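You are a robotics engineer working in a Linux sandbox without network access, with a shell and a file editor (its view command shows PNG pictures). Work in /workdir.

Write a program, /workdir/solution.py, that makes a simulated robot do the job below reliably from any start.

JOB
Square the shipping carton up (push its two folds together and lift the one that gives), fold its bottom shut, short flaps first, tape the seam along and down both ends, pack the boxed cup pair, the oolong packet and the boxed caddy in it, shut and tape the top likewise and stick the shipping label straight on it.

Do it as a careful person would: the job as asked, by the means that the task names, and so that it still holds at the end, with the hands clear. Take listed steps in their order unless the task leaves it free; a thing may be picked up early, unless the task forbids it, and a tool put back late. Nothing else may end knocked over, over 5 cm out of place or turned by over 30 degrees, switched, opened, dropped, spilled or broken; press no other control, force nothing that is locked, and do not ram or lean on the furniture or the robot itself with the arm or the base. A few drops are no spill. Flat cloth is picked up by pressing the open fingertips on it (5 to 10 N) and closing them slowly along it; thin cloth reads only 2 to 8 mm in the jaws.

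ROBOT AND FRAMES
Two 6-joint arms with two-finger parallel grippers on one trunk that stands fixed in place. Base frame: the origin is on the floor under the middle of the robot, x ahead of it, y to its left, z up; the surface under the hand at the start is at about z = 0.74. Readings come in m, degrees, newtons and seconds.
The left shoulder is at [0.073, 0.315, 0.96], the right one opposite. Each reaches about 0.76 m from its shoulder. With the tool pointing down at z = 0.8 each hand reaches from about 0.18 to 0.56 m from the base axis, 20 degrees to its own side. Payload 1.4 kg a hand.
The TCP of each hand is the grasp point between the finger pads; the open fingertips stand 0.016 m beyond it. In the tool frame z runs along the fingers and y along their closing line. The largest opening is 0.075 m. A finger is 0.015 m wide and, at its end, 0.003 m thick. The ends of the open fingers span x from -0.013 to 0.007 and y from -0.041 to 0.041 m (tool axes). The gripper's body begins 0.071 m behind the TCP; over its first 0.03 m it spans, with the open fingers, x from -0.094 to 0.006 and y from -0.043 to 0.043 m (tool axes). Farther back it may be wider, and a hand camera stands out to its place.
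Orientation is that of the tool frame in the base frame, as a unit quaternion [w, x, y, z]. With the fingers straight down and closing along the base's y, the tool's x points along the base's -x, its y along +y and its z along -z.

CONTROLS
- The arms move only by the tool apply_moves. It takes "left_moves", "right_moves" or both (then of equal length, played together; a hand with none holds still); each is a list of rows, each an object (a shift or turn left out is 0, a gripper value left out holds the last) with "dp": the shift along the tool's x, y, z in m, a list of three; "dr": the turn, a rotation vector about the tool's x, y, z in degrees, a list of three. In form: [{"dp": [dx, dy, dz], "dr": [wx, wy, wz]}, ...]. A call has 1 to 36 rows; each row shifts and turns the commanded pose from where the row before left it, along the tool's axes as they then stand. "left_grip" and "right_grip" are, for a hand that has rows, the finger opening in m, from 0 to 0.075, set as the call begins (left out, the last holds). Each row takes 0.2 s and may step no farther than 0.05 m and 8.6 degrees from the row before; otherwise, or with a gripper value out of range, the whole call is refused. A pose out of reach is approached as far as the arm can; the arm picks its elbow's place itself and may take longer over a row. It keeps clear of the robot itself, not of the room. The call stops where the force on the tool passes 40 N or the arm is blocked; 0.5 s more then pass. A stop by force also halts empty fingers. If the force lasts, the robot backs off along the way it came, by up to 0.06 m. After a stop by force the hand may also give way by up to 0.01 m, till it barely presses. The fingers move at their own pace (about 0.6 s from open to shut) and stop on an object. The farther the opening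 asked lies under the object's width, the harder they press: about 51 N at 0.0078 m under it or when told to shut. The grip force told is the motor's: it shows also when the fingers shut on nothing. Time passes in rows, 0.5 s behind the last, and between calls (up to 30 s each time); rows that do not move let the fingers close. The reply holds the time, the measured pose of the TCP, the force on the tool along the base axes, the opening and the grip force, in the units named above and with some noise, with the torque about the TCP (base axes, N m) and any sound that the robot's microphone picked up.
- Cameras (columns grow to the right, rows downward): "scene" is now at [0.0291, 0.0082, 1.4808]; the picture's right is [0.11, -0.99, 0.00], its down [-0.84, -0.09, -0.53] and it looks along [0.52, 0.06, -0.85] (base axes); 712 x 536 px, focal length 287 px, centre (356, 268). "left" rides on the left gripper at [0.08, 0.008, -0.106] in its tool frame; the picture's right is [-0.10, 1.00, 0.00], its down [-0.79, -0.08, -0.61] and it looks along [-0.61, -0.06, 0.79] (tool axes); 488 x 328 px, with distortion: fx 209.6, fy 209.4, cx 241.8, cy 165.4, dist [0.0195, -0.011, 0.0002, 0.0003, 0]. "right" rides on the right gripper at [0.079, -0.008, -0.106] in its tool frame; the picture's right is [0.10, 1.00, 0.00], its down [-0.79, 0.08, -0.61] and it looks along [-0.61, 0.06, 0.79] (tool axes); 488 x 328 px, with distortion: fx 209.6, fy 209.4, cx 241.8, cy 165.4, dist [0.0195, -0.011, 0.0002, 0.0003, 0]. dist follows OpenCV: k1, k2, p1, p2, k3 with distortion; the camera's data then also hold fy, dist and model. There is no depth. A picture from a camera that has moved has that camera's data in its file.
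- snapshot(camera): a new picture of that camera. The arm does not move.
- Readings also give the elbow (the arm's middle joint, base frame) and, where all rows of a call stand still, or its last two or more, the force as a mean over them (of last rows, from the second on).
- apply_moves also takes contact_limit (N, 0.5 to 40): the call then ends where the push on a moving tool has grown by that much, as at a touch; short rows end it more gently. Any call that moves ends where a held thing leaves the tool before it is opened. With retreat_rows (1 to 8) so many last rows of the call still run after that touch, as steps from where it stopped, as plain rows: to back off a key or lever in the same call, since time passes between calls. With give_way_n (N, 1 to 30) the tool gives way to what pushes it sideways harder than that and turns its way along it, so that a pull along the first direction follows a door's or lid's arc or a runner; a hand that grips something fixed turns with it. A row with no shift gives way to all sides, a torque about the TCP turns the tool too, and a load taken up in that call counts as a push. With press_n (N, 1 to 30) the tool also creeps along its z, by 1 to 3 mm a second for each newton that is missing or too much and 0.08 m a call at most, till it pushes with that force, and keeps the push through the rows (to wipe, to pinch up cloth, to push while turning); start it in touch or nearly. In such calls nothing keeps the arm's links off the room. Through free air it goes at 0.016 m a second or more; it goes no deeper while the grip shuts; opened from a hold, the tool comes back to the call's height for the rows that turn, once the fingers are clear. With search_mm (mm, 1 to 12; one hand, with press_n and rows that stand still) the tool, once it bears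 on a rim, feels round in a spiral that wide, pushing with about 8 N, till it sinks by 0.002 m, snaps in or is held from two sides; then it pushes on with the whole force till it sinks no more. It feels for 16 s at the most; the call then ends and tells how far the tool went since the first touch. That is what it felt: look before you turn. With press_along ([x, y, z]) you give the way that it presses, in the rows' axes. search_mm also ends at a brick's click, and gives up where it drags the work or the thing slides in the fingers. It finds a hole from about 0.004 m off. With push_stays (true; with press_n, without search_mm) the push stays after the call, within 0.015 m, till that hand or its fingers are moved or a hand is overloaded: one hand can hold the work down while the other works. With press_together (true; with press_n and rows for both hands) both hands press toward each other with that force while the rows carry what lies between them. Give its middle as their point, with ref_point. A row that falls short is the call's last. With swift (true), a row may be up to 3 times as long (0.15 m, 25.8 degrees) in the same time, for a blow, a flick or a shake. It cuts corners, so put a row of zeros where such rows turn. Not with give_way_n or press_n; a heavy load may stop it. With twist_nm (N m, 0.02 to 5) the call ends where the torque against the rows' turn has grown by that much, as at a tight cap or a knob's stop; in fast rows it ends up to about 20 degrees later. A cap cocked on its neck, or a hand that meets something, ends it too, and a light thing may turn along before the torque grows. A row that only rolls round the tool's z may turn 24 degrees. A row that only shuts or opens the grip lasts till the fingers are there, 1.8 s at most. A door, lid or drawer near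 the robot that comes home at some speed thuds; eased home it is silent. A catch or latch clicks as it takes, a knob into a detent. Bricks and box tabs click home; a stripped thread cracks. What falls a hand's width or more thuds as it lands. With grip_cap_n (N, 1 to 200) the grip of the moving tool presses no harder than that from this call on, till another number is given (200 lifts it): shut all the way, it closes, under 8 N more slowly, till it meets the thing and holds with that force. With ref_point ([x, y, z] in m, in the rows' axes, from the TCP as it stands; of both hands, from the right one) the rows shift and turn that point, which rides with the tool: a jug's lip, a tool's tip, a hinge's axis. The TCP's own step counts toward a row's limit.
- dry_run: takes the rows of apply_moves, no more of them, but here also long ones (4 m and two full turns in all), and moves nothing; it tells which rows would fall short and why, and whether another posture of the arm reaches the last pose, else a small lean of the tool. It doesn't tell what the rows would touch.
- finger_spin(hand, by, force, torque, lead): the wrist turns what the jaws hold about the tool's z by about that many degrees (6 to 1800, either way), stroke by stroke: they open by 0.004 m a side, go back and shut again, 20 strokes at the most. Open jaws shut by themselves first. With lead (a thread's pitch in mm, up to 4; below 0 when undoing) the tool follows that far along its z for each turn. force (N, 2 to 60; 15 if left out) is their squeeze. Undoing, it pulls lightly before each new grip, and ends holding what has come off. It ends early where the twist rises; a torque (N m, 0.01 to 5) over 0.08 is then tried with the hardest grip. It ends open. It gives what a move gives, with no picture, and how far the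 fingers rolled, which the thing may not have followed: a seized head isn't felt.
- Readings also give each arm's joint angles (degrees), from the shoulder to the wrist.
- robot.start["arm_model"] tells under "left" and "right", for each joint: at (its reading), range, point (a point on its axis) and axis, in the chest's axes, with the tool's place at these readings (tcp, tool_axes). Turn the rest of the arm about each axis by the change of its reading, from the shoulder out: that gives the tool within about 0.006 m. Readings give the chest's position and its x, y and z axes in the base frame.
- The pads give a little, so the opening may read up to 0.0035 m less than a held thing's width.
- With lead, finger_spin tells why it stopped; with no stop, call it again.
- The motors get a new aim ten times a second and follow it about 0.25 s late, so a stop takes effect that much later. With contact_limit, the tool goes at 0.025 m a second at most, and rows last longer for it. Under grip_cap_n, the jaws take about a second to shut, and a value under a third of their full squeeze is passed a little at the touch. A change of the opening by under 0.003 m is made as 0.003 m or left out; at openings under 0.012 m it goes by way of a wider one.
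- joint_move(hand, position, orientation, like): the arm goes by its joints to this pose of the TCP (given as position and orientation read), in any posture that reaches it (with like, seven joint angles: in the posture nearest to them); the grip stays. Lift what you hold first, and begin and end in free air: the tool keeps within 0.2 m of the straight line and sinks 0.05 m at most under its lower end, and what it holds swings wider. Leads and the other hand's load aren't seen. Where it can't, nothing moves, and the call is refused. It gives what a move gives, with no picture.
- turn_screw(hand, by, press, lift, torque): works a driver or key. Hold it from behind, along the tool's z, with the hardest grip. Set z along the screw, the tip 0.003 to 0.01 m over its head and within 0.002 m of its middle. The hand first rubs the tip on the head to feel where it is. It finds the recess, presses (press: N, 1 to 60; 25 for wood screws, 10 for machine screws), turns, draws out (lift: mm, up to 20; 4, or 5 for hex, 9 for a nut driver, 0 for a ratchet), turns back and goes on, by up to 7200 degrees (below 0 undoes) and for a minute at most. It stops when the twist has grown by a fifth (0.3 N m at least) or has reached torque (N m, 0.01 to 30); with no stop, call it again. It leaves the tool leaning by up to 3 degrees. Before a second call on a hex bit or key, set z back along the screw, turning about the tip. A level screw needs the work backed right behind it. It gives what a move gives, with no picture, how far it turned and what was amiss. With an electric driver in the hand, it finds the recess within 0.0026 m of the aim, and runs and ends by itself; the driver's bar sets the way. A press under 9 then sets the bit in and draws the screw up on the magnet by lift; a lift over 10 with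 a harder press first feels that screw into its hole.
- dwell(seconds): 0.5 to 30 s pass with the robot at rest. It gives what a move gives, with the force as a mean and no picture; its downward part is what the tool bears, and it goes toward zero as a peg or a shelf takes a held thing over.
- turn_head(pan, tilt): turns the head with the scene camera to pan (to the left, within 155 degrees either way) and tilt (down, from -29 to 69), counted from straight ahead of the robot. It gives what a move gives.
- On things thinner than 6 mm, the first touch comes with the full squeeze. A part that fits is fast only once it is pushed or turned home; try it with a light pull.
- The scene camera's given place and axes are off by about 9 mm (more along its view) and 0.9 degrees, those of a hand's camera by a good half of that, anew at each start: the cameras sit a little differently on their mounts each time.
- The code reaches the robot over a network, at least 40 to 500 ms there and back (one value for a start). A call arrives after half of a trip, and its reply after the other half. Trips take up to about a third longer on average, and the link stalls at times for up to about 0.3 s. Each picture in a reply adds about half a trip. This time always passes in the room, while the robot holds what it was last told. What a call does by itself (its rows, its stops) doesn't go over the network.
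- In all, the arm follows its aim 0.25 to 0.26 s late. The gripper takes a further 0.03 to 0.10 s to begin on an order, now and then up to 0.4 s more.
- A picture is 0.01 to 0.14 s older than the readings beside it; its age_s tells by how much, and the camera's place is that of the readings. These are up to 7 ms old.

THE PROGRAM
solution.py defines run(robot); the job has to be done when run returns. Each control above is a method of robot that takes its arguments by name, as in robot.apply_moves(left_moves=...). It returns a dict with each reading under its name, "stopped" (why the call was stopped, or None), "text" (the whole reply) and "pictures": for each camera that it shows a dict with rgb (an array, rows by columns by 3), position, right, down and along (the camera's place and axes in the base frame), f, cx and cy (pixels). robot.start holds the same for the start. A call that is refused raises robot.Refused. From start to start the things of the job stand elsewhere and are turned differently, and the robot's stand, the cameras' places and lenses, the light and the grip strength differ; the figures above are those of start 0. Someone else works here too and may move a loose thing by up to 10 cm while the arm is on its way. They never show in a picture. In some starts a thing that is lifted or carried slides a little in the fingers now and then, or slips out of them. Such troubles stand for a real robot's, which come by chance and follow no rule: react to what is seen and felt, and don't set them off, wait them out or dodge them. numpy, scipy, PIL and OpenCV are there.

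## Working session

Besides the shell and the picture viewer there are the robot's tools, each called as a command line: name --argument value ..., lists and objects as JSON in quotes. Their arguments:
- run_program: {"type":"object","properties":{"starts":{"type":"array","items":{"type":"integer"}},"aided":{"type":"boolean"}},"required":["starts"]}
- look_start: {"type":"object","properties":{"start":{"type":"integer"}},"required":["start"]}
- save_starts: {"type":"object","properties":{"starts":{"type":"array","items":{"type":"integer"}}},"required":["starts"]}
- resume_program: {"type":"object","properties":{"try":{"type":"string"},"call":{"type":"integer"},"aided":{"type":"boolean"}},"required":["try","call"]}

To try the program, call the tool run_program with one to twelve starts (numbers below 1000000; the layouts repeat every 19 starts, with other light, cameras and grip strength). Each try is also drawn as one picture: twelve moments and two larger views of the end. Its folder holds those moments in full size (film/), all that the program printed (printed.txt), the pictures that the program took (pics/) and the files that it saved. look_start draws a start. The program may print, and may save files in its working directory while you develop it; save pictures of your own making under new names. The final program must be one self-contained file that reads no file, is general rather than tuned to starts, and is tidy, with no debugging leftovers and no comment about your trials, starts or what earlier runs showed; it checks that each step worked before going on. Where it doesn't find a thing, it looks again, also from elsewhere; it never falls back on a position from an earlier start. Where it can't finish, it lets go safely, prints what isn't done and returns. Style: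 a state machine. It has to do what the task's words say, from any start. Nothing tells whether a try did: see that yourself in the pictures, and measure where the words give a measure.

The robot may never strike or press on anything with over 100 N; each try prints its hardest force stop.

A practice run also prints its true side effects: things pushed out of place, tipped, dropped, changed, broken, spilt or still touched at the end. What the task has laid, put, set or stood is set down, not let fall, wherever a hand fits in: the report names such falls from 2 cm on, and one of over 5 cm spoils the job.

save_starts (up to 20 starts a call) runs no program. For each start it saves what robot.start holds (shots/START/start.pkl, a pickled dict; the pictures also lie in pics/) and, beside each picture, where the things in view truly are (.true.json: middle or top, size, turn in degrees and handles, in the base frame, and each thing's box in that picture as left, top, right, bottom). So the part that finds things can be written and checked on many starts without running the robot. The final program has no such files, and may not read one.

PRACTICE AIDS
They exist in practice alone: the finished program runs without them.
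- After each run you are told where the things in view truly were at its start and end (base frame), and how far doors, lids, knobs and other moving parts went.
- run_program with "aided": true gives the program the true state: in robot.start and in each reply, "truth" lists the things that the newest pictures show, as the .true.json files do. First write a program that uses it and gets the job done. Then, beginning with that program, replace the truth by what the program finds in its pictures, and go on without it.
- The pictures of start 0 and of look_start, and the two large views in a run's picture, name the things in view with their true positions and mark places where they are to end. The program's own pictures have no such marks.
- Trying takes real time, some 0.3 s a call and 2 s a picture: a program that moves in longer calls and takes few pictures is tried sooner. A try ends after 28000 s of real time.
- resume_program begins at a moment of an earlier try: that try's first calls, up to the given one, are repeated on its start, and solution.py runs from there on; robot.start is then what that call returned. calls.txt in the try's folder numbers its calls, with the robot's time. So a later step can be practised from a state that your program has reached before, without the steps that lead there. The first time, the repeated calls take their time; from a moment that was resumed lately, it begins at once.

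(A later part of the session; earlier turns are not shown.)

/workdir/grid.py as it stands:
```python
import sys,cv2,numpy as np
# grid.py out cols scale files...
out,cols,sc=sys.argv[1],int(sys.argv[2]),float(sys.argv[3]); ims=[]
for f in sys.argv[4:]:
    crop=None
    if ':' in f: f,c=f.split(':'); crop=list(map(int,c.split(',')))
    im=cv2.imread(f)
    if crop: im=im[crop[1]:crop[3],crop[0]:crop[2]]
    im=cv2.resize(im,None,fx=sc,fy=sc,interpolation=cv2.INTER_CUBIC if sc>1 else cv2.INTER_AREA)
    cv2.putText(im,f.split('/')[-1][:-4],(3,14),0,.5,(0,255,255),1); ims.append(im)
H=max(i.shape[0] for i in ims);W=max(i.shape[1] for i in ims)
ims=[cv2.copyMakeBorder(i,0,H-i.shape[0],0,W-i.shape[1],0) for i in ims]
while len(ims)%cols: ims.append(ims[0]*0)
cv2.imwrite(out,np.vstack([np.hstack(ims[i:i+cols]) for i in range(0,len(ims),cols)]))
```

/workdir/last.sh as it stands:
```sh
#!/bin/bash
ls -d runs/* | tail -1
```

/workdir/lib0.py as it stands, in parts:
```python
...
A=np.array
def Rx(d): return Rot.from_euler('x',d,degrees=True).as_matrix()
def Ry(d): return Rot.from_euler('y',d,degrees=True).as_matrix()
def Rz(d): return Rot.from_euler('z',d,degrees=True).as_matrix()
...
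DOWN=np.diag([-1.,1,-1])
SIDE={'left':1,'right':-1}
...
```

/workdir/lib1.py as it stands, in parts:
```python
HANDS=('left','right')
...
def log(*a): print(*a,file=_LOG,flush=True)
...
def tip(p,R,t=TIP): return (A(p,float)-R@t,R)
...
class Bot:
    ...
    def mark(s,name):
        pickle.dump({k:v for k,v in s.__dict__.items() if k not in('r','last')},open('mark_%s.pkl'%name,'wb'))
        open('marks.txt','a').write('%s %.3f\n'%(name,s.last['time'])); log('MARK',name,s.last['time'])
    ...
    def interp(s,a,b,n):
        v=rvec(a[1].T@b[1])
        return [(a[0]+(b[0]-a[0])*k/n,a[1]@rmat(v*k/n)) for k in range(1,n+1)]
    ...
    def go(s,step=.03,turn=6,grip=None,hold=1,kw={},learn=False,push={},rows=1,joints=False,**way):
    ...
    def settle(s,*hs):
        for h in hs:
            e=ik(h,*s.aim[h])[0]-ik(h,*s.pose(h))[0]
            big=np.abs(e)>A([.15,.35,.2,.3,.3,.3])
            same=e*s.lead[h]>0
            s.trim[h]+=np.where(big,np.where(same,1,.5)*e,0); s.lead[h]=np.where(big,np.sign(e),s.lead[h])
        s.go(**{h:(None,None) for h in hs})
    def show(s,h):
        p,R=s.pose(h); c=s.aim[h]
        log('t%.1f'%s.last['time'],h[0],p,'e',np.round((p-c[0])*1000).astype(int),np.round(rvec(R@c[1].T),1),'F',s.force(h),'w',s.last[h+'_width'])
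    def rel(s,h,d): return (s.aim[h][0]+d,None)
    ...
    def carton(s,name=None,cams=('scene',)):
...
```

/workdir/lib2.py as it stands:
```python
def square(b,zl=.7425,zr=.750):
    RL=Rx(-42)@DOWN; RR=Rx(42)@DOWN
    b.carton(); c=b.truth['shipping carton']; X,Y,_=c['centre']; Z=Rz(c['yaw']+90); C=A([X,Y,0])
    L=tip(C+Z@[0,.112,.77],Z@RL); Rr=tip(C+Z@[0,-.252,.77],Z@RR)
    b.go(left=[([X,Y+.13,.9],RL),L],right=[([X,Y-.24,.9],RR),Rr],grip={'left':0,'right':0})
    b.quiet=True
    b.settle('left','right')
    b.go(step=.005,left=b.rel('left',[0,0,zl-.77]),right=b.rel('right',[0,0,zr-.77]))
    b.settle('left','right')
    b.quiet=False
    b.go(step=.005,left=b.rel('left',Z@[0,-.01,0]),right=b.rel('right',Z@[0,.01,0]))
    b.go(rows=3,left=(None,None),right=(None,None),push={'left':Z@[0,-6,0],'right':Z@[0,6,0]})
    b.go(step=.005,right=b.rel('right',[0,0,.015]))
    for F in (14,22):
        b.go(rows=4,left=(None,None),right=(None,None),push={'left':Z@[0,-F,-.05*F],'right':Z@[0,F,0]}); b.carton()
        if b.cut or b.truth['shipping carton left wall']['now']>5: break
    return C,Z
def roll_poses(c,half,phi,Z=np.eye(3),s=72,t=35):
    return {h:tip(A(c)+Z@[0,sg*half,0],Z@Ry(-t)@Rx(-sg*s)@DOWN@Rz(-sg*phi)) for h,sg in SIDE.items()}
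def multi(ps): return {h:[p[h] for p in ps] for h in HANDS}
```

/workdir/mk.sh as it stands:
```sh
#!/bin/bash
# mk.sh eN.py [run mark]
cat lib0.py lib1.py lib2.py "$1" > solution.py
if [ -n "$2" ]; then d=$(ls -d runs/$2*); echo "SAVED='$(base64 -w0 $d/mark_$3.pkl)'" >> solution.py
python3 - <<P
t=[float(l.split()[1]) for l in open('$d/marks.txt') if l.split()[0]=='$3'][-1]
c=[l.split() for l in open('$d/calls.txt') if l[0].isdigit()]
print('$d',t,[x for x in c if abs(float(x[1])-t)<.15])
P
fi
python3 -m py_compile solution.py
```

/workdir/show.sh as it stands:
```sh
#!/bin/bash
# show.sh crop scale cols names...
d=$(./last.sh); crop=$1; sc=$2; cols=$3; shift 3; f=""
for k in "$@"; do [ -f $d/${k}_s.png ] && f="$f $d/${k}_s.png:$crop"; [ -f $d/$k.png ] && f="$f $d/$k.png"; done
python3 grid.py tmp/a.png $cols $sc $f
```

```bash
cd /workdir; cut -c1-230 $(./last.sh)/log.txt | head -50; ./show.sh 200,110,520,380 1.3 4 a b c d105 d120 d135 d150 e
```

```text
t76.7 l [0.4429 0.1681 0.9589] e [4 3 1] [-0.8 -0.3  0.7] F [ 3.1  1.4 -0.5] w 0.0
t76.7 r [ 0.4225 -0.123   0.9594] e [ 4 -2  2] [ 0.  -0.3 -0.7] F [ 2.5 -0.1  0.4] w 0.0
t77.7 l [0.4414 0.1658 0.9568] e [ 3  0 -1] [ 0.  -0.7 -0.2] F [ 2.6  0.7 -0.3] w 0.0
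t77.7 r [ 0.4208 -0.1215  0.9576] e [2 0 0] [-0.3 -0.6  0. ] F [ 1.3 -0.2  0.6] w 0.0
   CARTON a front c [0.358, 0.029, 0.859] yaw -92.0 tilt 90 |in [0.43, 0.027, 0.901] -92.0 | bbf=0 bw=93 fbf=0 ftf=0 lbf=0 ltf=1 lw=86 rbf=0 rtf=0 rw=86
t80.2 l [0.4406 0.1058 0.953 ] e [7 9 4] [ 0.5 -1.1  2.1] F [0.  4.4 4.7] w 0.0
t80.2 r [ 0.4289 -0.0643  0.949 ] e [  6 -11   0] [-1.4 -1.  -2.1] F [-3.5 -6.2  3. ] w 0.0
   CARTON b front c [0.372, 0.037, 0.859] yaw -92.0 tilt 90 |in [0.443, 0.034, 0.901] -92.0 | bbf=-2 btf=5 bw=98 fbf=-3 ftf=0 lbf=40 ltf=1 lw=81 rbf=34 rtf=0 rw=81
t81.8 l [0.4526 0.0874 0.9392] e [21  6 24] [-0.5 -6.   2.2] F [0.1 5.5 8. ] w 0.0
t81.8 r [ 0.4419 -0.0521  0.9322] e [ 19 -15  17] [-1.3 -4.5 -3.3] F [-3.8 -8.1  8.1] w 0.0
   CARTON c front c [0.384, 0.028, 0.859] yaw -92.0 tilt 91 |in [0.457, 0.025, 0.9] -92.0 | bbf=-4 btf=15 bw=94 fbf=-3 ftf=-1 lbf=63 ltf=1 lw=85 rbf=65 rtf=0 rw=85
MARK a 81.8
t83.1 l [0.4564 0.0848 0.937 ] e [24 -7 32] [-2.8 -7.2  0.7] F [-3.   2.4  6.1] w 0.0
t83.1 r [ 0.4451 -0.0516  0.9302] e [23 -5 25] [ 1.  -6.  -2.1] F [-3.5 -5.6  6.7] w 0.0
   CARTON d105 front c [0.387, 0.027, 0.859] yaw -92.0 tilt 91 |in [0.46, 0.024, 0.899] -92.0 | bbf=-3 btf=17 bw=94 fbf=-3 ftf=-2 lbf=66 ltf=1 lw=85 rbf=67 rtf=0 rw=85
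t84.2 l [0.4589 0.0843 0.9302] e [ 27 -11  36] [-3.7 -8.6  0.2] F [-0.8  2.1  9. ] w 0.0
t84.2 r [ 0.4476 -0.0511  0.9264] e [26  0 32] [ 1.3 -7.1 -1.8] F [-2.9 -4.6 15.4] w 0.0
   CARTON d120 front c [0.39, 0.027, 0.859] yaw -92.0 tilt 92 |in [0.462, 0.024, 0.899] -92.0 | bbf=-3 btf=19 bw=93 fbf=-5 ftf=-3 lbf=75 ltf=1 lw=86 rbf=71 rtf=0 rw=86
t85.3 l [0.4603 0.0858 0.9227] e [ 28 -16  38] [-4.7 -8.9 -0.7] F [-1.5  0.9  8.9] w 0.0
t85.3 r [ 0.4474 -0.0495  0.9199] e [26  8 36] [ 3.4 -7.6 -0.9] F [ 0.1 -4.  12. ] w 0.0
   CARTON d135 front c [0.39, 0.026, 0.859] yaw -93.0 tilt 91 |in [0.463, 0.023, 0.899] -93.0 | bbf=-1 btf=19 bw=92 fbf=-7 ftf=-3 lbf=85 ltf=1 lw=87 rbf=83 rtf=0 rw=87
t86.5 l [0.4553 0.0894 0.9066] e [ 22 -21  30] [-5.1 -7.  -1.7] F [ 1.  -1.2  6.1] w 0.0
t86.5 r [ 0.4459 -0.0487  0.9225] e [25 17 46] [ 5.7 -8.   0.1] F [ 0.8  1.1 10.7] w 0.0
   CARTON d150 front c [0.384, 0.027, 0.859] yaw -92.0 tilt 91 |in [0.456, 0.024, 0.9] -92.0 | bbf=-1 bw=92 fbf=-4 ftf=0 lbf=111 ltf=1 lw=87 rbf=82 rtf=0 rw=87
t90.0 l [0.438  0.1371 0.9636] e [ 3 -1  0] [-0.5 -0.7  0.2] F [-0.3 -0.3 -2.5] w 0.0
t90.0 r [ 0.4211 -0.0915  0.9633] e [ 2  3 -1] [ 0.1 -1.  -0. ] F [2.6 1.7 0.1] w 0.0
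   CARTON e front c [0.37, 0.035, 0.859] yaw -94.0 tilt 90 |in [0.441, 0.029, 0.901] -94.0 | bbf=-1 bw=92 fbf=-1 ftf=1 lbf=57 ltf=1 lw=87 rbf=43 rtf=0 rw=87
   CARTON f front c [0.37, 0.035, 0.859] yaw -94.0 tilt 90 |in [0.441, 0.029, 0.901] -94.0 | bbf=-1 bw=92 fbf=-1 ftf=1 lbf=57 ltf=1 lw=87 rbf=43 rtf=0 rw=87
MARK b 90.0
```

View /workdir/tmp/a.png

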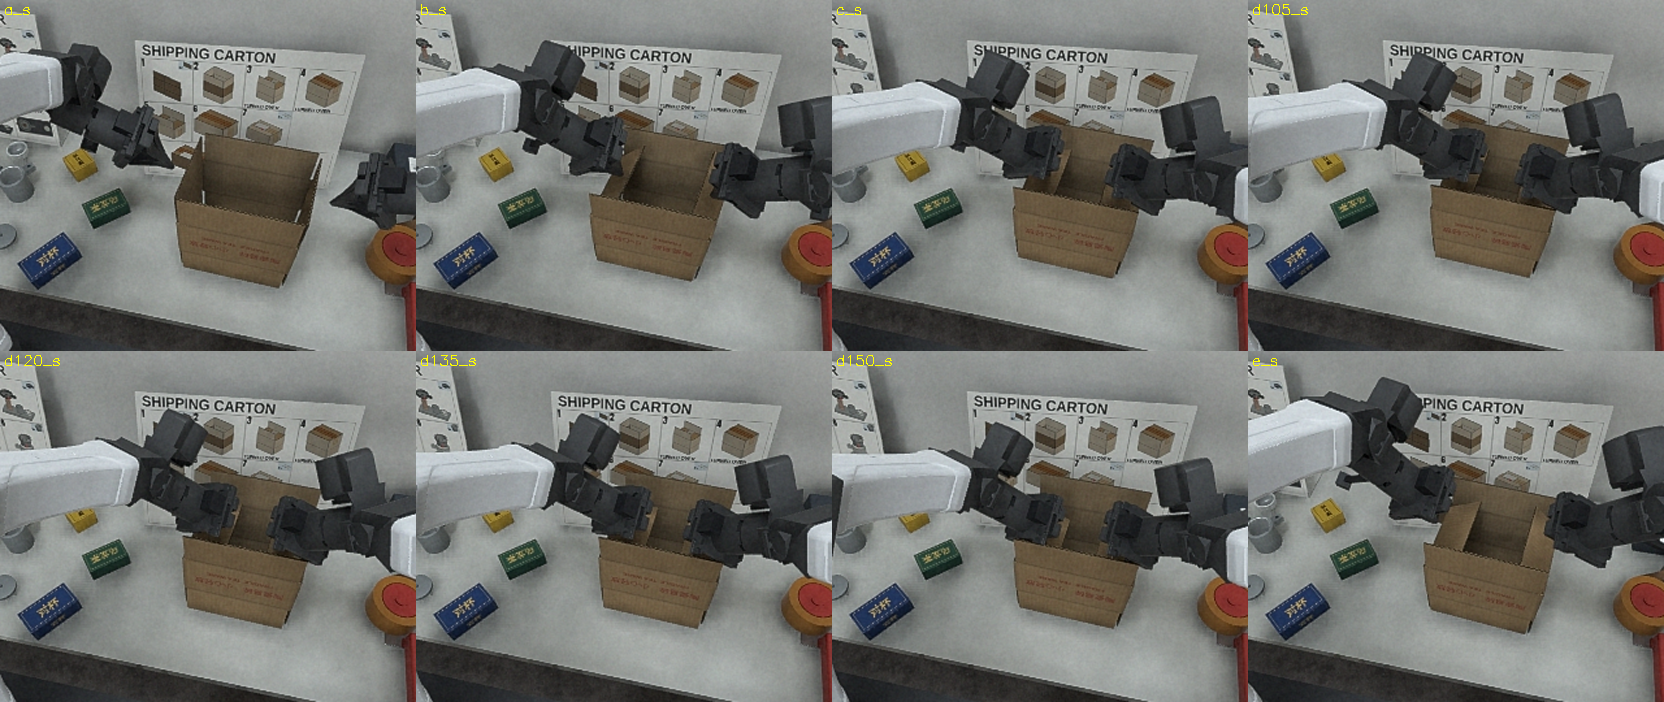

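```bash
cd /workdir; cat > e12.py <<'E'
def run(robot):
    b=Bot(robot)
    C=A([.43,.022,.903]); Z=Rz(-5)
    def at(h,a,r=.06,s=45,t=0,off=.003):
        sg=SIDE[h]; a=math.radians(a)
        p=C+Z@[0,sg*(.102-r*math.sin(a)+off*math.cos(a)),r*math.cos(a)+off*math.sin(a)]
        return tip(p,Z@Ry(-t)@Rx(-sg*s)@Rz(-sg*90)@DOWN)
    RL=Rz(-2)@Rx(-48)@Rz(-90)@DOWN; P=A([.360,.098,.972])
    b.go(joints=True,grip={'left':.04},left=[b.rel('left',[0,.02,.1]),(P-RL[:,2]*.06,RL)],right=[b.rel('right',[0,-.02,.1]),at('right',-25,s=45)]); b.settle(*HANDS)
    b.go(step=.012,left=(P,RL)); b.go(rows=4,left=(None,None),grip={'left':0}); b.carton('a')
    b.mark('a')
    S=lambda a: np.interp(a,[0,90,135,170],[45,25,5,-10])
    b.quiet=True
    for top,wait in((45,0),(90,0),(90,15),(115,0),(140,0),(170,0)):
        up=[at('right',a,s=S(a)) for a in np.linspace(0,top,7)]
        b.go(step=.012,right=up); b.show('right'); b.carton('d%d'%top)
        if wait: robot.dwell(seconds=wait)
        b.go(step=.02,right=up[::-1]); b.carton()
    b.mark('b')
E
./mk.sh e12.py 015 b
```

```text
runs/015_start2 68.0 [['59', '68.0', 's', 'apply_moves'], ['60', '68.1', 's', 'snapshot']]
```

resume_program --try "015_start2" --call 60 --aided true

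```text
start 2: the program ran to its end; ended at 136 s after 30 calls; force stops 0; side effects: pc carton front bottom is still touched; picture: runs/018_start2/film.png
truly, at the start (base frame, m): shipping carton middle [0.451, 0.109, 0.742], turned -90.0 degrees; boxed cup pair middle [0.312, 0.384, 0.759], turned -35.0 degrees; shipping carton inside top [0.408, 0.109, 0.813], turned -90.0 degrees; oolong packet middle [0.453, 0.318, 0.757], turned 132.0 degrees; boxed caddy middle [0.554, 0.417, 0.76], turned -129.0 degrees; shipping label middle [0.628, -0.335, 0.815], turned -90.0 degrees; shipping carton back bottom flap middle [0.366, -0.03, 0.751], turned to 0.0 degrees (shut 90.0, open 0.0); millstone lid middle [0.345, 0.51, 0.752], turned 90.0 degrees; shipping carton back wall middle [0.45, -0.031, 0.751], turned to 178.0 degrees (shut 90.0, open 0.0); shipping carton front bottom flap middle [0.367, 0.109, 0.742], turned to 0.0 degrees (shut 90.0, open 0.0); millstone bowl middle [0.475, 0.524, 0.771], turned -30.0 degrees; shipping carton left bottom flap middle [0.371, 0.14, 0.748], turned to 0.0 degrees (shut 90.0, open 0.0); shipping carton left wall middle [0.451, 0.139, 0.748], turned to 2.0 degrees (shut 90.0, open 0.0); infuser basket middle [0.335, 0.6, 0.758], turned 90.0 degrees; shipping carton back top flap middle [0.534, -0.031, 0.751], turned to 0.0 degrees (shut 90.0, open 0.0); shipping carton left top flap middle [0.531, 0.139, 0.748], turned to 0.0 degrees (shut 90.0, open 0.0)
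truly, at the end (base frame, m): shipping carton middle [0.355, 0.023, 0.859], turned -93.0 degrees; boxed cup pair middle [0.312, 0.384, 0.759], turned -35.0 degrees; shipping carton inside top [0.427, 0.019, 0.901], turned -93.0 degrees; oolong packet middle [0.453, 0.318, 0.757], turned 132.0 degrees; boxed caddy middle [0.554, 0.417, 0.76], turned -129.0 degrees; shipping label middle [0.628, -0.335, 0.815], turned -90.0 degrees; shipping carton front bottom flap middle [0.355, 0.023, 0.943], turned to 0.0 degrees (shut 90.0, open 0.0); shipping carton right bottom flap middle [0.424, -0.051, 0.903], turned to 90.9 degrees (shut 90.0, open 0.0); shipping carton left bottom flap middle [0.433, 0.117, 0.939], turned to 0.0 degrees (shut 90.0, open 0.0); shipping carton right wall middle [0.42, -0.086, 0.859], turned to 87.2 degrees (shut 90.0, open 0.0); shipping carton back bottom flap middle [0.498, 0.008, 0.943], turned to 0.0 degrees (shut 90.0, open 0.0); shipping carton left wall middle [0.433, 0.117, 0.859], turned to 87.2 degrees (shut 90.0, open 0.0); shipping carton back wall middle [0.498, 0.008, 0.859], turned to 92.8 degrees (shut 90.0, open 0.0); shipping carton left top flap middle [0.433, 0.116, 0.779], turned to 1.0 degrees (shut 90.0, open 0.0); shipping carton front top flap middle [0.355, 0.023, 0.775], turned to 0.3 degrees (shut 90.0, open 0.0); shipping carton back top flap middle [0.498, 0.008, 0.775], turned to 0.9 degrees (shut 90.0, open 0.0)
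truly, parts that move: shipping carton back bottom flap turns from 90 (shut) to 0 (open) degrees: 0 at the start, 0 to 0 on the way, 0 at the end; shipping carton back wall turns from 90 (shut) to 0 (open) degrees: 178 at the start, 73.8 to 178 on the way, 92.8 at the end; shipping carton front bottom flap turns from 90 (shut) to 0 (open) degrees: 0 at the start, 0 to 0.2 on the way, 0 at the end; shipping carton left bottom flap turns from 90 (shut) to 0 (open) degrees: 0 at the start, 0 to 0 on the way, 0 at the end; shipping carton left wall turns from 90 (shut) to 0 (open) degrees: 2 at the start, 2 to 106.2 on the way, 87.2 at the end; shipping carton back top flap turns from 90 (shut) to 0 (open) degrees: 0 at the start, 0 to 0.9 on the way, 0.9 at the end; shipping carton left top flap turns from 90 (shut) to 0 (open) degrees: 0 at the start, 0 to 1.1 on the way, 1 at the end; shipping carton right wall turns from 90 (shut) to 0 (open) degrees: 86.1 at the start, 85.5 to 106.2 on the way, 87.2 at the end
```

```bash
cd /workdir; cut -c1-230 $(./last.sh)/log.txt | head -50; ./show.sh 200,110,520,380 1.3 4 a d90 d140 d170
```

```text
t75.9 l [0.3673 0.1435 1.0147] e [6 1 3] [-1.  -0.6  1.1] F [2.6 0.7 0.9] w 0.0399
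t75.9 r [ 0.422  -0.1213  0.9644] e [ 5  0 -1] [-0.1 -0.3 -0.8] F [3.7 0.5 0.6] w 0.0
t76.9 l [0.3626 0.1422 1.0127] e [1 0 1] [ 0.3 -0.5 -0.3] F [2.5 0.4 0. ] w 0.0399
t76.9 r [ 0.4184 -0.1222  0.9631] e [ 1 -1 -2] [-0.3 -0.2  0.1] F [2.2 0.6 0.3] w 0.0
t78.8 l [0.3593 0.0977 0.9705] e [-1  0 -1] [ 0.1  0.1 -0.2] F [0.2 1.6 2.8] w 0.0399
t80.8 l [0.3602 0.0975 0.9703] e [ 0 -1 -2] [0.1 0.1 0.2] F [-0.5  1.3  4. ] w 0.0027
   CARTON a front c [0.359, 0.029, 0.859] yaw -92.0 tilt 90 |in [0.43, 0.027, 0.901] -92.0 | bbf=0 bw=93 fbf=0 ftf=0 lbf=0 ltf=1 lw=86 rbf=0 rtf=0 rw=86
MARK a 80.8
t83.5 r [ 0.4259 -0.064   0.956 ] e [  2 -13  -3] [-1.8 -0.2 -1.2] F [-3.4 -5.1 -1.1] w 0.0
   CARTON d45 front c [0.359, 0.029, 0.859] yaw -92.0 tilt 90 |in [0.431, 0.026, 0.901] -92.0 | bbf=0 bw=73 fbf=0 ftf=0 lbf=0 ltf=1 lw=106 rbf=8 rtf=0 rw=106
   CARTON None front c [0.359, 0.029, 0.859] yaw -92.0 tilt 90 |in [0.431, 0.026, 0.901] -92.0 | bbf=0 bw=86 fbf=0 ftf=0 lbf=0 ltf=1 lw=93 rbf=1 rtf=0 rw=93
t89.4 r [ 0.4231 -0.0291  0.9273] e [-2  0  8] [ 0.6 -0.2  0.3] F [-3.1 -3.5  2.5] w 0.0
   CARTON d90 front c [0.359, 0.029, 0.859] yaw -92.0 tilt 90 |in [0.431, 0.026, 0.901] -92.0 | bbf=0 btf=0 bw=87 fbf=0 ftf=0 lbf=0 ltf=1 lw=92 rbf=82 rtf=0 rw=92
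   CARTON None front c [0.359, 0.029, 0.859] yaw -92.0 tilt 90 |in [0.431, 0.026, 0.901] -92.0 | bbf=0 bw=87 fbf=0 ftf=0 lbf=0 ltf=1 lw=92 rbf=41 rtf=0 rw=92
t95.1 r [ 0.4239 -0.0306  0.9258] e [-2 -1  7] [ 0.3 -0.2  0.1] F [-3.9 -2.2  2.8] w 0.0
   CARTON d90 front c [0.359, 0.029, 0.859] yaw -92.0 tilt 90 |in [0.431, 0.026, 0.901] -92.0 | bbf=0 btf=0 bw=87 fbf=0 ftf=0 lbf=0 ltf=1 lw=92 rbf=84 rtf=0 rw=92
   CARTON None front c [0.359, 0.029, 0.859] yaw -92.0 tilt 90 |in [0.431, 0.026, 0.901] -92.0 | bbf=0 bw=87 fbf=0 ftf=0 lbf=0 ltf=1 lw=92 rbf=49 rtf=0 rw=92
t116.4 r [ 0.4245 -0.0306  0.9035] e [-1  0  8] [ 0.6 -0.8  0.2] F [-4.4 -3.3  1.8] w 0.0
   CARTON d115 front c [0.359, 0.029, 0.859] yaw -92.0 tilt 90 |in [0.431, 0.026, 0.901] -92.0 | bbf=0 btf=0 bw=87 fbf=0 ftf=0 lbf=0 ltf=1 lw=92 rbf=114 rtf=0 rw=92
   CARTON None front c [0.359, 0.029, 0.859] yaw -92.0 tilt 90 |in [0.431, 0.026, 0.901] -92.0 | bbf=0 bw=87 fbf=0 ftf=0 lbf=0 ltf=1 lw=92 rbf=60 rtf=0 rw=92
t123.7 r [ 0.4276 -0.0312  0.8773] e [ 3 11  3] [ 2.2 -1.5  0.7] F [-2.1 -0.7 -0.3] w 0.0
   CARTON d140 front c [0.359, 0.029, 0.859] yaw -92.0 tilt 90 | bbf=0 btf=0 bw=93 fbf=0 ftf=0 lbf=0 ltf=1 lw=86 rbf=133 rtf=0 rw=86
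   CARTON None front c [0.359, 0.028, 0.859] yaw -92.0 tilt 90 |in [0.431, 0.025, 0.901] -92.0 | bbf=0 bw=92 fbf=0 ftf=0 lbf=0 ltf=1 lw=87 rbf=71 rtf=0 rw=87
t131.9 r [ 0.4309 -0.0443  0.8661] e [ 9 22  5] [ 5.2 -3.2  1. ] F [-2.1  1.4  1.6] w 0.0
   CARTON d170 front c [0.355, 0.023, 0.859] yaw -94.0 tilt 90 | bbf=0 btf=0 bw=94 fbf=0 ftf=0 lbf=0 ltf=1 lw=85 rbf=142 rtf=0 rw=85
   CARTON None front c [0.355, 0.023, 0.859] yaw -93.0 tilt 90 |in [0.427, 0.019, 0.901] -93.0 | bbf=0 bw=92 fbf=0 ftf=0 lbf=0 ltf=1 lw=87 rbf=90 rtf=0 rw=87
MARK b 135.8
```

View /workdir/tmp/a.png

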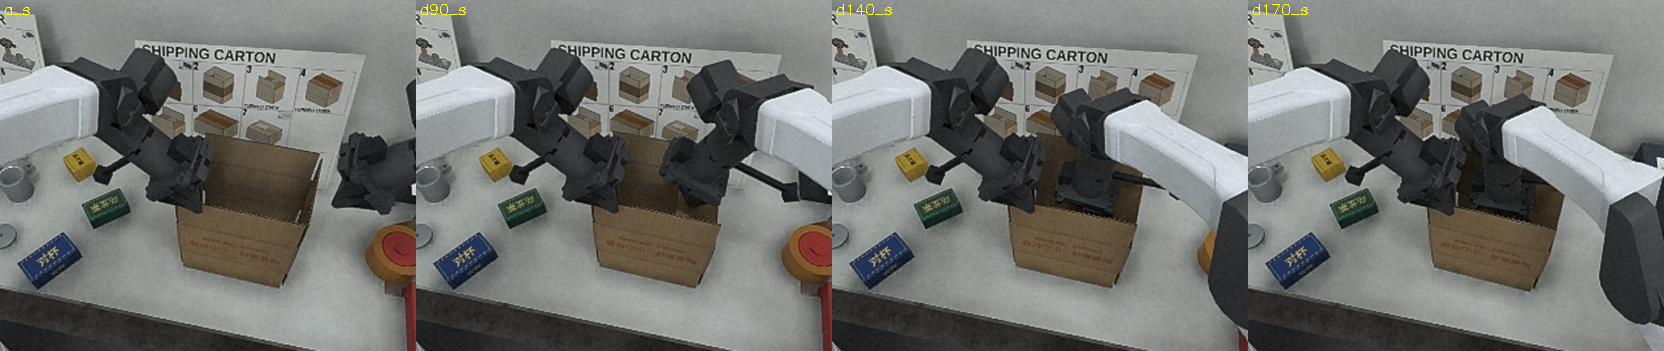

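```bash
cd /workdir; cat >> lib2.py <<'E'
def side_R(h,s,t=0,Z=np.eye(3)):
    sg=SIDE[h]; return Z@Ry(-t)@Rx(-sg*s)@Rz(-sg*90)@DOWN
def true_box(b):
    b.carton(); t=b.truth['shipping carton']; w=b.truth.get('shipping carton left wall') or b.truth.get('shipping carton right wall')
    c=b.truth['shipping carton inside']; sk=(w['now']-90) if w else 0
    return A([*c['top'][:2],0]),c['yaw']+90,sk
def short_at(C,Z,h,a,r=.06,s=45,t=0,off=.003):
    sg=SIDE[h]; a=math.radians(a)
    return tip(C+Z@[0,sg*(.102-r*math.sin(a)+off*math.cos(a)),r*math.cos(a)+off*math.sin(a)],side_R(h,s,t,Z))
def long_at(C,Z,h,a,r=.055,y=.035,s=50,off=.006):
    sg=SIDE[h]; a=math.radians(a)
    return tip(C+Z@[-sg*(.072-r*math.sin(a)+off*math.cos(a)),sg*y,.004+r*math.cos(a)+off*math.sin(a)*.5],side_R(h,s,0,Z))
E
cat > e13.py <<'E'
def run(robot):
    b=Bot(robot)
    C=A([.43,.022,.903]); Z=Rz(-5)
    S=lambda a: np.interp(a,[0,90,135,170],[50,42,8,-10])
    at=lambda h,a,**k: short_at(C,Z,h,a,**{'s':S(a),**k})
    b.go(joints=True,**{h:[b.rel(h,[0,SIDE[h]*.02,.1]),at(h,-25)] for h in HANDS}); b.settle(*HANDS); b.carton('a')
    b.go(step=.012,**{h:[at(h,a) for a in (-10,10,30,50)] for h in HANDS},push={'left':[0,-2,0],'right':[0,2,0]}); b.carton('b')
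    b.go(step=.012,**{h:[at(h,a) for a in (70,90)] for h in HANDS},push={'left':[0,0,-2],'right':[0,0,-2]}); b.carton('c')
    for h,o in(('right','left'),('left','right')):
        b.go(step=.012,**{h:[at(h,a) for a in (105,120,135)],o:at(o,90,s=52,r=.055)}); b.carton('d'+h)
        b.go(step=.012,**{h:[at(h,a) for a in (120,105,90)]}); b.carton()
    b.go(step=.02,**{h:[at(h,a) for a in (60,30)] for h in HANDS},push={'left':[0,0,0],'right':[0,0,0]}); b.carton('e')
    b.mark('a')
    C2,yaw,sk=true_box(b); log(C2,yaw,sk); Z=Rz(yaw); C=C2+[0,0,.903]+Z@[0,.07*math.radians(sk),0]
    lg=lambda h,a,**k: long_at(C,Z,h,a,**k)
    up=lambda P,dz: (P[0]+[0,0,dz],P[1])
    b.go(**{h:[b.rel(h,[0,0,.03]),up(lg(h,-15,y=.06),.04),lg(h,-15)] for h in HANDS}); b.settle(*HANDS); b.carton('f')
    for aa,f in(((0,15),(2,0)),((30,45),(2,-1)),((60,75),(1,-2)),((90,),(0,-3))):
        b.go(step=.012,**{h:[lg(h,a) for a in aa] for h in HANDS},push={h:[SIDE[h]*f[0],0,f[1]] for h in HANDS}); b.carton('g%d'%aa[-1])
    b.mark('b')
E
./mk.sh e13.py 015 b
```

```text
runs/015_start2 68.0 [['59', '68.0', 's', 'apply_moves'], ['60', '68.1', 's', 'snapshot']]
```

resume_program --try "015_start2" --call 60 --aided true

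```text
start 2: the program ran to its end; ended at 101 s after 29 calls; force stops 0; side effects: pc carton back bottom is still touched; pc carton front bottom is still touched; picture: runs/019_start2/film.png
truly, at the start (base frame, m): shipping carton middle [0.451, 0.109, 0.742], turned -90.0 degrees; boxed cup pair middle [0.312, 0.384, 0.759], turned -35.0 degrees; shipping carton inside top [0.408, 0.109, 0.813], turned -90.0 degrees; oolong packet middle [0.453, 0.318, 0.757], turned 132.0 degrees; boxed caddy middle [0.554, 0.417, 0.76], turned -129.0 degrees; shipping label middle [0.628, -0.335, 0.815], turned -90.0 degrees; shipping carton back bottom flap middle [0.366, -0.03, 0.751], turned to 0.0 degrees (shut 90.0, open 0.0); millstone lid middle [0.345, 0.51, 0.752], turned 90.0 degrees; shipping carton back wall middle [0.45, -0.031, 0.751], turned to 178.0 degrees (shut 90.0, open 0.0); shipping carton front bottom flap middle [0.367, 0.109, 0.742], turned to 0.0 degrees (shut 90.0, open 0.0); millstone bowl middle [0.475, 0.524, 0.771], turned -30.0 degrees; shipping carton left bottom flap middle [0.371, 0.14, 0.748], turned to 0.0 degrees (shut 90.0, open 0.0); shipping carton left wall middle [0.451, 0.139, 0.748], turned to 2.0 degrees (shut 90.0, open 0.0); infuser basket middle [0.335, 0.6, 0.758], turned 90.0 degrees; shipping carton back top flap middle [0.534, -0.031, 0.751], turned to 0.0 degrees (shut 90.0, open 0.0); shipping carton left top flap middle [0.531, 0.139, 0.748], turned to 0.0 degrees (shut 90.0, open 0.0)
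truly, at the end (base frame, m): shipping carton middle [0.386, 0.051, 0.859], turned -115.0 degrees; boxed cup pair middle [0.312, 0.384, 0.759], turned -35.0 degrees; shipping carton inside top [0.451, 0.02, 0.901], turned -115.0 degrees; oolong packet middle [0.453, 0.318, 0.757], turned 132.0 degrees; boxed caddy middle [0.554, 0.417, 0.76], turned -129.0 degrees; shipping label middle [0.628, -0.335, 0.815], turned -90.0 degrees; shipping carton front bottom flap middle [0.391, 0.049, 0.942], turned to 8.7 degrees (shut 90.0, open 0.0); shipping carton back bottom flap middle [0.511, -0.008, 0.942], turned to 8.0 degrees (shut 90.0, open 0.0); shipping carton left bottom flap middle [0.48, 0.082, 0.916], turned to 69.3 degrees (shut 90.0, open 0.0); shipping carton right bottom flap middle [0.421, -0.041, 0.914], turned to 71.3 degrees (shut 90.0, open 0.0); shipping carton back wall middle [0.516, -0.01, 0.859], turned to 90.0 degrees (shut 90.0, open 0.0); shipping carton left wall middle [0.494, 0.112, 0.859], turned to 90.0 degrees (shut 90.0, open 0.0); shipping carton right wall middle [0.407, -0.072, 0.859], turned to 90.0 degrees (shut 90.0, open 0.0); shipping carton front top flap middle [0.383, 0.052, 0.775], turned to -4.2 degrees (shut 90.0, open 0.0); shipping carton back top flap middle [0.512, -0.009, 0.775], turned to 5.8 degrees (shut 90.0, open 0.0); shipping carton left top flap middle [0.494, 0.112, 0.779], turned to 1.1 degrees (shut 90.0, open 0.0)
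truly, parts that move: shipping carton back bottom flap turns from 90 (shut) to 0 (open) degrees: 0 at the start, -1.7 to 8 on the way, 8 at the end; shipping carton back wall turns from 90 (shut) to 0 (open) degrees: 178 at the start, 88.8 to 178 on the way, 90 at the end; shipping carton front bottom flap turns from 90 (shut) to 0 (open) degrees: 0 at the start, -1.4 to 8.7 on the way, 8.7 at the end; shipping carton left bottom flap turns from 90 (shut) to 0 (open) degrees: 0 at the start, 0 to 130.8 on the way, 69.3 at the end; shipping carton left wall turns from 90 (shut) to 0 (open) degrees: 2 at the start, 2 to 91.2 on the way, 90 at the end; shipping carton back top flap turns from 90 (shut) to 0 (open) degrees: 0 at the start, 0 to 5.8 on the way, 5.8 at the end; shipping carton left top flap turns from 90 (shut) to 0 (open) degrees: 0 at the start, 0 to 1.1 on the way, 1.1 at the end; shipping carton right wall turns from 90 (shut) to 0 (open) degrees: 86.1 at the start, 84.6 to 91.2 on the way, 90 at the end
```

```bash
cd /workdir; cut -c1-230 $(./last.sh)/log.txt | head -60; ./show.sh 200,110,520,380 1.3 4 c dright dleft e f g15 g45 g90
```

```text
t75.9 l [0.4475 0.1669 0.9608] e [ 5  1 -3] [-0.6  0.2  1.2] F [3.4 0.9 0.3] w 0.0
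t75.9 r [ 0.4216 -0.1222  0.963 ] e [ 4  0 -1] [ 0.1 -0.2 -0.7] F [3.4 0.2 0.4] w 0.0
t76.9 l [0.4416 0.1666 0.9643] e [-1  1  0] [ 0.1 -0.1 -0.2] F [ 2.2  0.6 -0.8] w 0.0
t76.9 r [ 0.4184 -0.1236  0.9614] e [ 1 -2 -3] [-0.4 -0.1  0. ] F [2.2 0.2 0.2] w 0.0
   CARTON a front c [0.358, 0.029, 0.859] yaw -92.0 tilt 90 |in [0.43, 0.027, 0.901] -92.0 | bbf=0 btf=0 bw=93 fbf=0 lbf=0 ltf=1 lw=86 rbf=0 rtf=0 rw=86
t79.4 l [0.4353 0.0981 0.9583] e [-1  5  5] [ 0.5 -0.4  0.1] F [-0.3  5.5  4.1] w 0.0
t79.4 r [ 0.4237 -0.0525  0.9528] e [ 0 -3  0] [-0.5  0.1 -0.5] F [-3.4 -5.2  1.4] w 0.0
   CARTON b front c [0.36, 0.033, 0.859] yaw -92.0 tilt 90 |in [0.432, 0.031, 0.901] -92.0 | bbf=-1 btf=1 bw=95 fbf=-1 lbf=41 ltf=1 lw=84 rbf=44 rtf=0 rw=84
t81.1 l [0.437  0.0805 0.9206] e [2 4 5] [ 0.3 -1.3  0.4] F [0.5 1.2 4.7] w 0.0
t81.1 r [ 0.4274 -0.031   0.916 ] e [2 2 0] [-0.1 -0.7  0.1] F [ 0.3 -0.3  4.4] w 0.0
   CARTON c front c [0.362, 0.032, 0.859] yaw -93.0 tilt 90 |in [0.434, 0.028, 0.901] -93.0 | bbf=-1 btf=2 bw=92 fbf=-1 ftf=0 lbf=92 ltf=1 lw=87 rbf=96 rtf=0 rw=87
t83.2 r [ 0.4264 -0.0296  0.8755] e [ 2 11 -3] [ 2.1 -1.2  0.9] F [-2.8 -0.7  1.4] w 0.0
t83.2 l [0.4347 0.0822 0.918 ] e [-1 -1  5] [-0.5 -0.8 -0.5] F [ 3.  -0.1  2.6] w 0.0
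   CARTON dright front c [0.362, 0.032, 0.859] yaw -93.0 tilt 90 | bbf=-1 btf=1 bw=92 fbf=-1 ftf=0 lbf=95 ltf=1 lw=87 rbf=135 rtf=0 rw=87
t85.2 r [ 0.4237 -0.034   0.9092] e [-2 -1 -7] [-1.   0.7  0.1] F [2.5 1.8 2.1] w 0.0
   CARTON None front c [0.361, 0.029, 0.859] yaw -92.0 tilt 90 |in [0.433, 0.026, 0.901] -92.0 | bbf=-1 btf=1 bw=92 fbf=-1 ftf=0 lbf=95 ltf=1 lw=87 rbf=105 rtf=0 rw=87
t87.7 l [0.4347 0.0721 0.8819] e [ -1 -12   4] [-2.9 -1.3 -0.9] F [-3.6  1.6  1.5] w 0.0
t87.7 r [ 0.4222 -0.0394  0.9077] e [-2  0 -6] [-0.7  0.2 -0. ] F [3.3 1.4 0.5] w 0.0
   CARTON dleft front c [0.361, 0.029, 0.859] yaw -92.0 tilt 90 |in [0.433, 0.026, 0.901] -92.0 | bbf=-1 btf=1 bw=92 fbf=-1 ftf=0 lbf=130 ltf=1 lw=87 rbf=106 rtf=0 rw=87
t89.8 l [0.4339 0.0785 0.9144] e [-1  2 -1] [ 0.5 -0.1 -0.1] F [ 3.4 -0.5  1.5] w 0.0
   CARTON None front c [0.362, 0.03, 0.859] yaw -92.0 tilt 90 |in [0.433, 0.027, 0.901] -92.0 | bbf=-1 btf=1 bw=92 fbf=-1 ftf=0 lbf=100 ltf=1 lw=87 rbf=106 rtf=0 rw=87
t91.5 l [0.4394 0.1114 0.966 ] e [2 1 1] [ 0.4 -0.6 -0.3] F [ 0.   0.  -2.1] w 0.0
t91.5 r [ 0.4223 -0.0675  0.9644] e [ 0 -1 -1] [-0.5 -0.2 -0.2] F [ 1.3  1.2 -0.4] w 0.0
   CARTON e front c [0.362, 0.031, 0.859] yaw -93.0 tilt 90 |in [0.434, 0.028, 0.901] -93.0 | bbf=-1 bw=92 fbf=-1 ftf=0 lbf=68 ltf=1 lw=87 rbf=71 rtf=0 rw=87
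MARK a 91.5
   CARTON None front c [0.362, 0.031, 0.859] yaw -93.0 tilt 90 |in [0.434, 0.028, 0.901] -93.0 | bbf=-1 bw=92 fbf=-1 ftf=0 lbf=68 ltf=1 lw=87 rbf=71 rtf=0 rw=87
[0.434 0.028 0.   ] -3.0 -2.700000000000003
t94.0 l [0.3428 0.0794 0.9677] e [-2  1  0] [-0.1  0.  -0.4] F [0.1 1.4 1.4] w 0.0
t94.0 r [ 0.5211 -0.0275  0.9684] e [-2  2  1] [-0.3 -0.5  0.5] F [ 0.  -0.8  2.1] w 0.0
t95.0 l [0.3459 0.0784 0.9684] e [1 0 1] [-0.1 -0.3  0.2] F [0.8 0.3 1.3] w 0.0
t95.0 r [ 0.5252 -0.0277  0.972 ] e [2 2 5] [ 0.3 -1.  -0.1] F [-5.4  0.  -1.6] w 0.0
   CARTON f front c [0.362, 0.031, 0.859] yaw -93.0 tilt 90 |in [0.434, 0.028, 0.901] -93.0 | bbf=0 btf=1 bw=92 fbf=-1 ftf=0 lbf=68 lw=87 rbf=71 rw=87
t96.7 l [0.3754 0.0797 0.9706] e [2 3 2] [-0.1 -0.7  0.4] F [-4.5  0.6  0.1] w 0.0
t96.7 r [ 0.4946 -0.0337  0.963 ] e [ 0 -6 -6] [-0.8  1.2 -1. ] F [ 6.4 -1.6  1.9] w 0.0
   CARTON g15 front c [0.367, 0.048, 0.859] yaw -109.0 tilt 90 |in [0.435, 0.024, 0.901] -109.0 | bbf=4 btf=0 bw=88 fbf=4 ftf=0 lbf=68 lw=91 rbf=71 rtf=0 rw=91
t98.4 l [0.3822 0.0764 0.9584] e [-17   1   2] [-0.5  3.7  0.1] F [-8.5  2.6  2.2] w 0.0
t98.4 r [ 0.4913 -0.0385  0.9622] e [ 23 -12   6] [-0.7 -4.6 -2.5] F [ 9.  -2.5  4.2] w 0.0
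   CARTON g45 front c [0.372, 0.049, 0.859] yaw -112.0 tilt 90 |in [0.438, 0.023, 0.901] -112.0 | bbf=7 btf=0 bw=90 fbf=8 ftf=0 lbf=68 ltf=1 lw=90 rbf=71 rw=90
t100.1 l [0.3868 0.0739 0.9527] e [-29  -1  21] [-3.1  6.1 -0.4] F [-8.9  5.9 11.1] w 0.0
t100.1 r [ 0.4962 -0.0411  0.9624] e [ 45 -16  30] [  0.3 -10.6  -3.8] F [ 8.4 -5.7  7.9] w 0.0
   CARTON g75 front c [0.377, 0.048, 0.859] yaw -113.0 tilt 90 |in [0.443, 0.02, 0.901] -113.0 | bbf=7 btf=3 bw=89 fbf=8 ftf=-3 lbf=68 ltf=1 lw=90 rbf=71 rw=90
t101.3 l [0.3899 0.0736 0.9384] e [-30  -1  20] [-2.9  6.5 -0.8] F [-7.9  3.9 13.8] w 0.0
t101.3 r [ 0.505  -0.0413  0.9572] e [ 57 -16  39] [  0.5 -13.8  -4.8] F [ 6.1 -7.9 13.3] w 0.0
   CARTON g90 front c [0.386, 0.051, 0.859] yaw -115.0 tilt 90 |in [0.451, 0.02, 0.901] -115.0 | bbf=8 btf=5 bw=90 fbf=8 ftf=-4 lbf=69 ltf=1 lw=90 rbf=71 rw=90
MARK b 101.3
```

View /workdir/tmp/a.png

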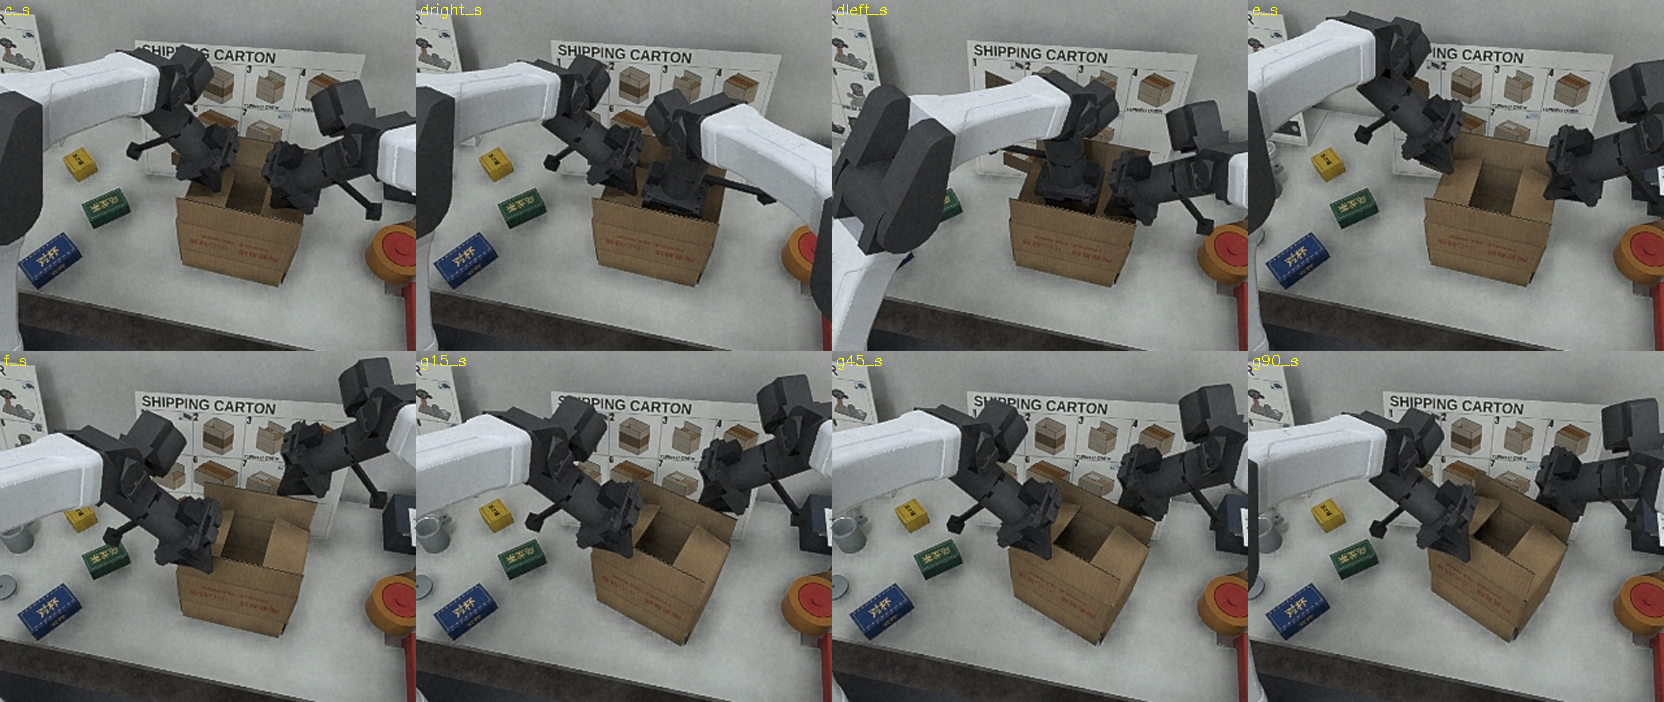

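```bash
cd /workdir; cat > e14.py <<'E'
def run(robot):
    b=Bot(robot); b.quiet=True
    C=A([.434,.025,.903]); Z=Rz(-5)
    S=lambda a: np.interp(a,[0,90,135,170],[50,42,8,-10])
    at=lambda h,a,**k: short_at(C,Z,h,a,**{'s':S(a),**k})
    for h,o,wait in(('right','left',10),('left','right',30),('right','left',30)):
        b.go(step=.012,**{k:[at(k,a) for a in (60,90)] for k in HANDS},push={'left':[0,0,-2],'right':[0,0,-2]})
        b.go(step=.012,**{h:[at(h,a) for a in (105,120,133)],o:at(o,90,s=52,r=.055)}); robot.dwell(seconds=wait); b.carton('d'+h)
        b.go(step=.012,**{h:[at(h,a) for a in (120,105,90)]})
        b.go(step=.02,**{h:[at(h,a) for a in (60,45)] for h in HANDS},push={'left':[0,0,0],'right':[0,0,0]}); b.carton('e')
    robot.dwell(seconds=20); b.carton()
    b.quiet=False
    b.mark('a')
    C2,yaw,sk=true_box(b); log(C2,yaw,sk); Z=Rz(yaw); C=C2+[0,0,.903]+Z@[0,.07*math.radians(sk),0]
    lg=lambda h,a,**k: long_at(C,Z,h,a,**{'y':0.0,'s':58,'r':.058,**k})
    up=lambda P,dz: (P[0]+[0,0,dz],P[1])
    b.go(**{h:[b.rel(h,[0,0,.03]),up(lg(h,-15,y=.06),.04),lg(h,-15)] for h in HANDS}); b.settle(*HANDS); b.carton('f')
    for aa,f in(((0,15),(2,0)),((30,45),(2,-1)),((60,75),(1,-2)),((90,),(0,-3))):
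        b.go(step=.012,**{h:[lg(h,a) for a in aa] for h in HANDS},push={h:[SIDE[h]*f[0],0,f[1]] for h in HANDS}); b.carton('g%d'%aa[-1])
    b.mark('b')
E
./mk.sh e14.py 019 a
```

```text
runs/019_start2 91.5 [['76', '91.5', 's', 'apply_moves'], ['77', '91.5', 's', 'snapshot'], ['78', '91.6', 's', 'snapshot']]
```

resume_program --try "019_start2" --call 77 --aided true

```text
start 2: the program ran to its end; ended at 216 s after 35 calls; force stops 0; side effects: pc carton front bottom is still touched; pc carton back bottom is still touched; picture: runs/020_start2/film.png
truly, at the start (base frame, m): shipping carton middle [0.451, 0.109, 0.742], turned -90.0 degrees; boxed cup pair middle [0.312, 0.384, 0.759], turned -35.0 degrees; shipping carton inside top [0.408, 0.109, 0.813], turned -90.0 degrees; oolong packet middle [0.453, 0.318, 0.757], turned 132.0 degrees; boxed caddy middle [0.554, 0.417, 0.76], turned -129.0 degrees; shipping label middle [0.628, -0.335, 0.815], turned -90.0 degrees; shipping carton back bottom flap middle [0.366, -0.03, 0.751], turned to 0.0 degrees (shut 90.0, open 0.0); millstone lid middle [0.345, 0.51, 0.752], turned 90.0 degrees; shipping carton back wall middle [0.45, -0.031, 0.751], turned to 178.0 degrees (shut 90.0, open 0.0); shipping carton front bottom flap middle [0.367, 0.109, 0.742], turned to 0.0 degrees (shut 90.0, open 0.0); millstone bowl middle [0.475, 0.524, 0.771], turned -30.0 degrees; shipping carton left bottom flap middle [0.371, 0.14, 0.748], turned to 0.0 degrees (shut 90.0, open 0.0); shipping carton left wall middle [0.451, 0.139, 0.748], turned to 2.0 degrees (shut 90.0, open 0.0); infuser basket middle [0.335, 0.6, 0.758], turned 90.0 degrees; shipping carton back top flap middle [0.534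, -0.031, 0.751], turned to 0.0 degrees (shut 90.0, open 0.0); shipping carton left top flap middle [0.531, 0.139, 0.748], turned to 0.0 degrees (shut 90.0, open 0.0)
truly, at the end (base frame, m): shipping carton middle [0.386, 0.031, 0.858], turned -108.0 degrees; boxed cup pair middle [0.312, 0.384, 0.759], turned -35.0 degrees; oolong packet middle [0.453, 0.318, 0.757], turned 132.0 degrees; boxed caddy middle [0.554, 0.417, 0.76], turned -129.0 degrees; shipping label middle [0.628, -0.335, 0.815], turned -90.0 degrees; shipping carton front bottom flap middle [0.398, 0.027, 0.939], turned to 20.0 degrees (shut 90.0, open 0.0); shipping carton back bottom flap middle [0.511, -0.011, 0.939], turned to 19.9 degrees (shut 90.0, open 0.0); shipping carton left bottom flap middle [0.475, 0.072, 0.907], turned to 80.9 degrees (shut 90.0, open 0.0); shipping carton back wall middle [0.522, -0.014, 0.857], turned to 90.1 degrees (shut 90.0, open 0.0); shipping carton right bottom flap middle [0.433, -0.055, 0.907], turned to 80.9 degrees (shut 90.0, open 0.0); shipping carton left wall middle [0.486, 0.105, 0.857], turned to 89.9 degrees (shut 90.0, open 0.0); shipping carton right wall middle [0.422, -0.088, 0.857], turned to 89.9 degrees (shut 90.0, open 0.0); shipping carton front top flap middle [0.378, 0.034, 0.775], turned to -11.9 degrees (shut 90.0, open 0.0); carton leaflet middle [0.656, 0.065, 0.886], turned -84.0 degrees; shipping carton left top flap middle [0.486, 0.105, 0.777], turned to 1.0 degrees (shut 90.0, open 0.0); shipping carton right top flap middle [0.421, -0.088, 0.777], turned to -0.0 degrees (shut 90.0, open 0.0)
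truly, parts that move: shipping carton back bottom flap turns from 90 (shut) to 0 (open) degrees: 0 at the start, -1.7 to 19.9 on the way, 19.9 at the end; shipping carton back wall turns from 90 (shut) to 0 (open) degrees: 178 at the start, 89 to 178 on the way, 90.1 at the end; shipping carton front bottom flap turns from 90 (shut) to 0 (open) degrees: 0 at the start, -1.4 to 20 on the way, 20 at the end; shipping carton left bottom flap turns from 90 (shut) to 0 (open) degrees: 0 at the start, 0 to 131 on the way, 80.9 at the end; shipping carton left wall turns from 90 (shut) to 0 (open) degrees: 2 at the start, 2 to 91 on the way, 89.9 at the end; shipping carton back top flap turns from 90 (shut) to 0 (open) degrees: 0 at the start, 0 to 14.7 on the way, 14.7 at the end; shipping carton left top flap turns from 90 (shut) to 0 (open) degrees: 0 at the start, 0 to 1.1 on the way, 1 at the end; shipping carton right wall turns from 90 (shut) to 0 (open) degrees: 86.1 at the start, 84.6 to 91 on the way, 89.9 at the end
```

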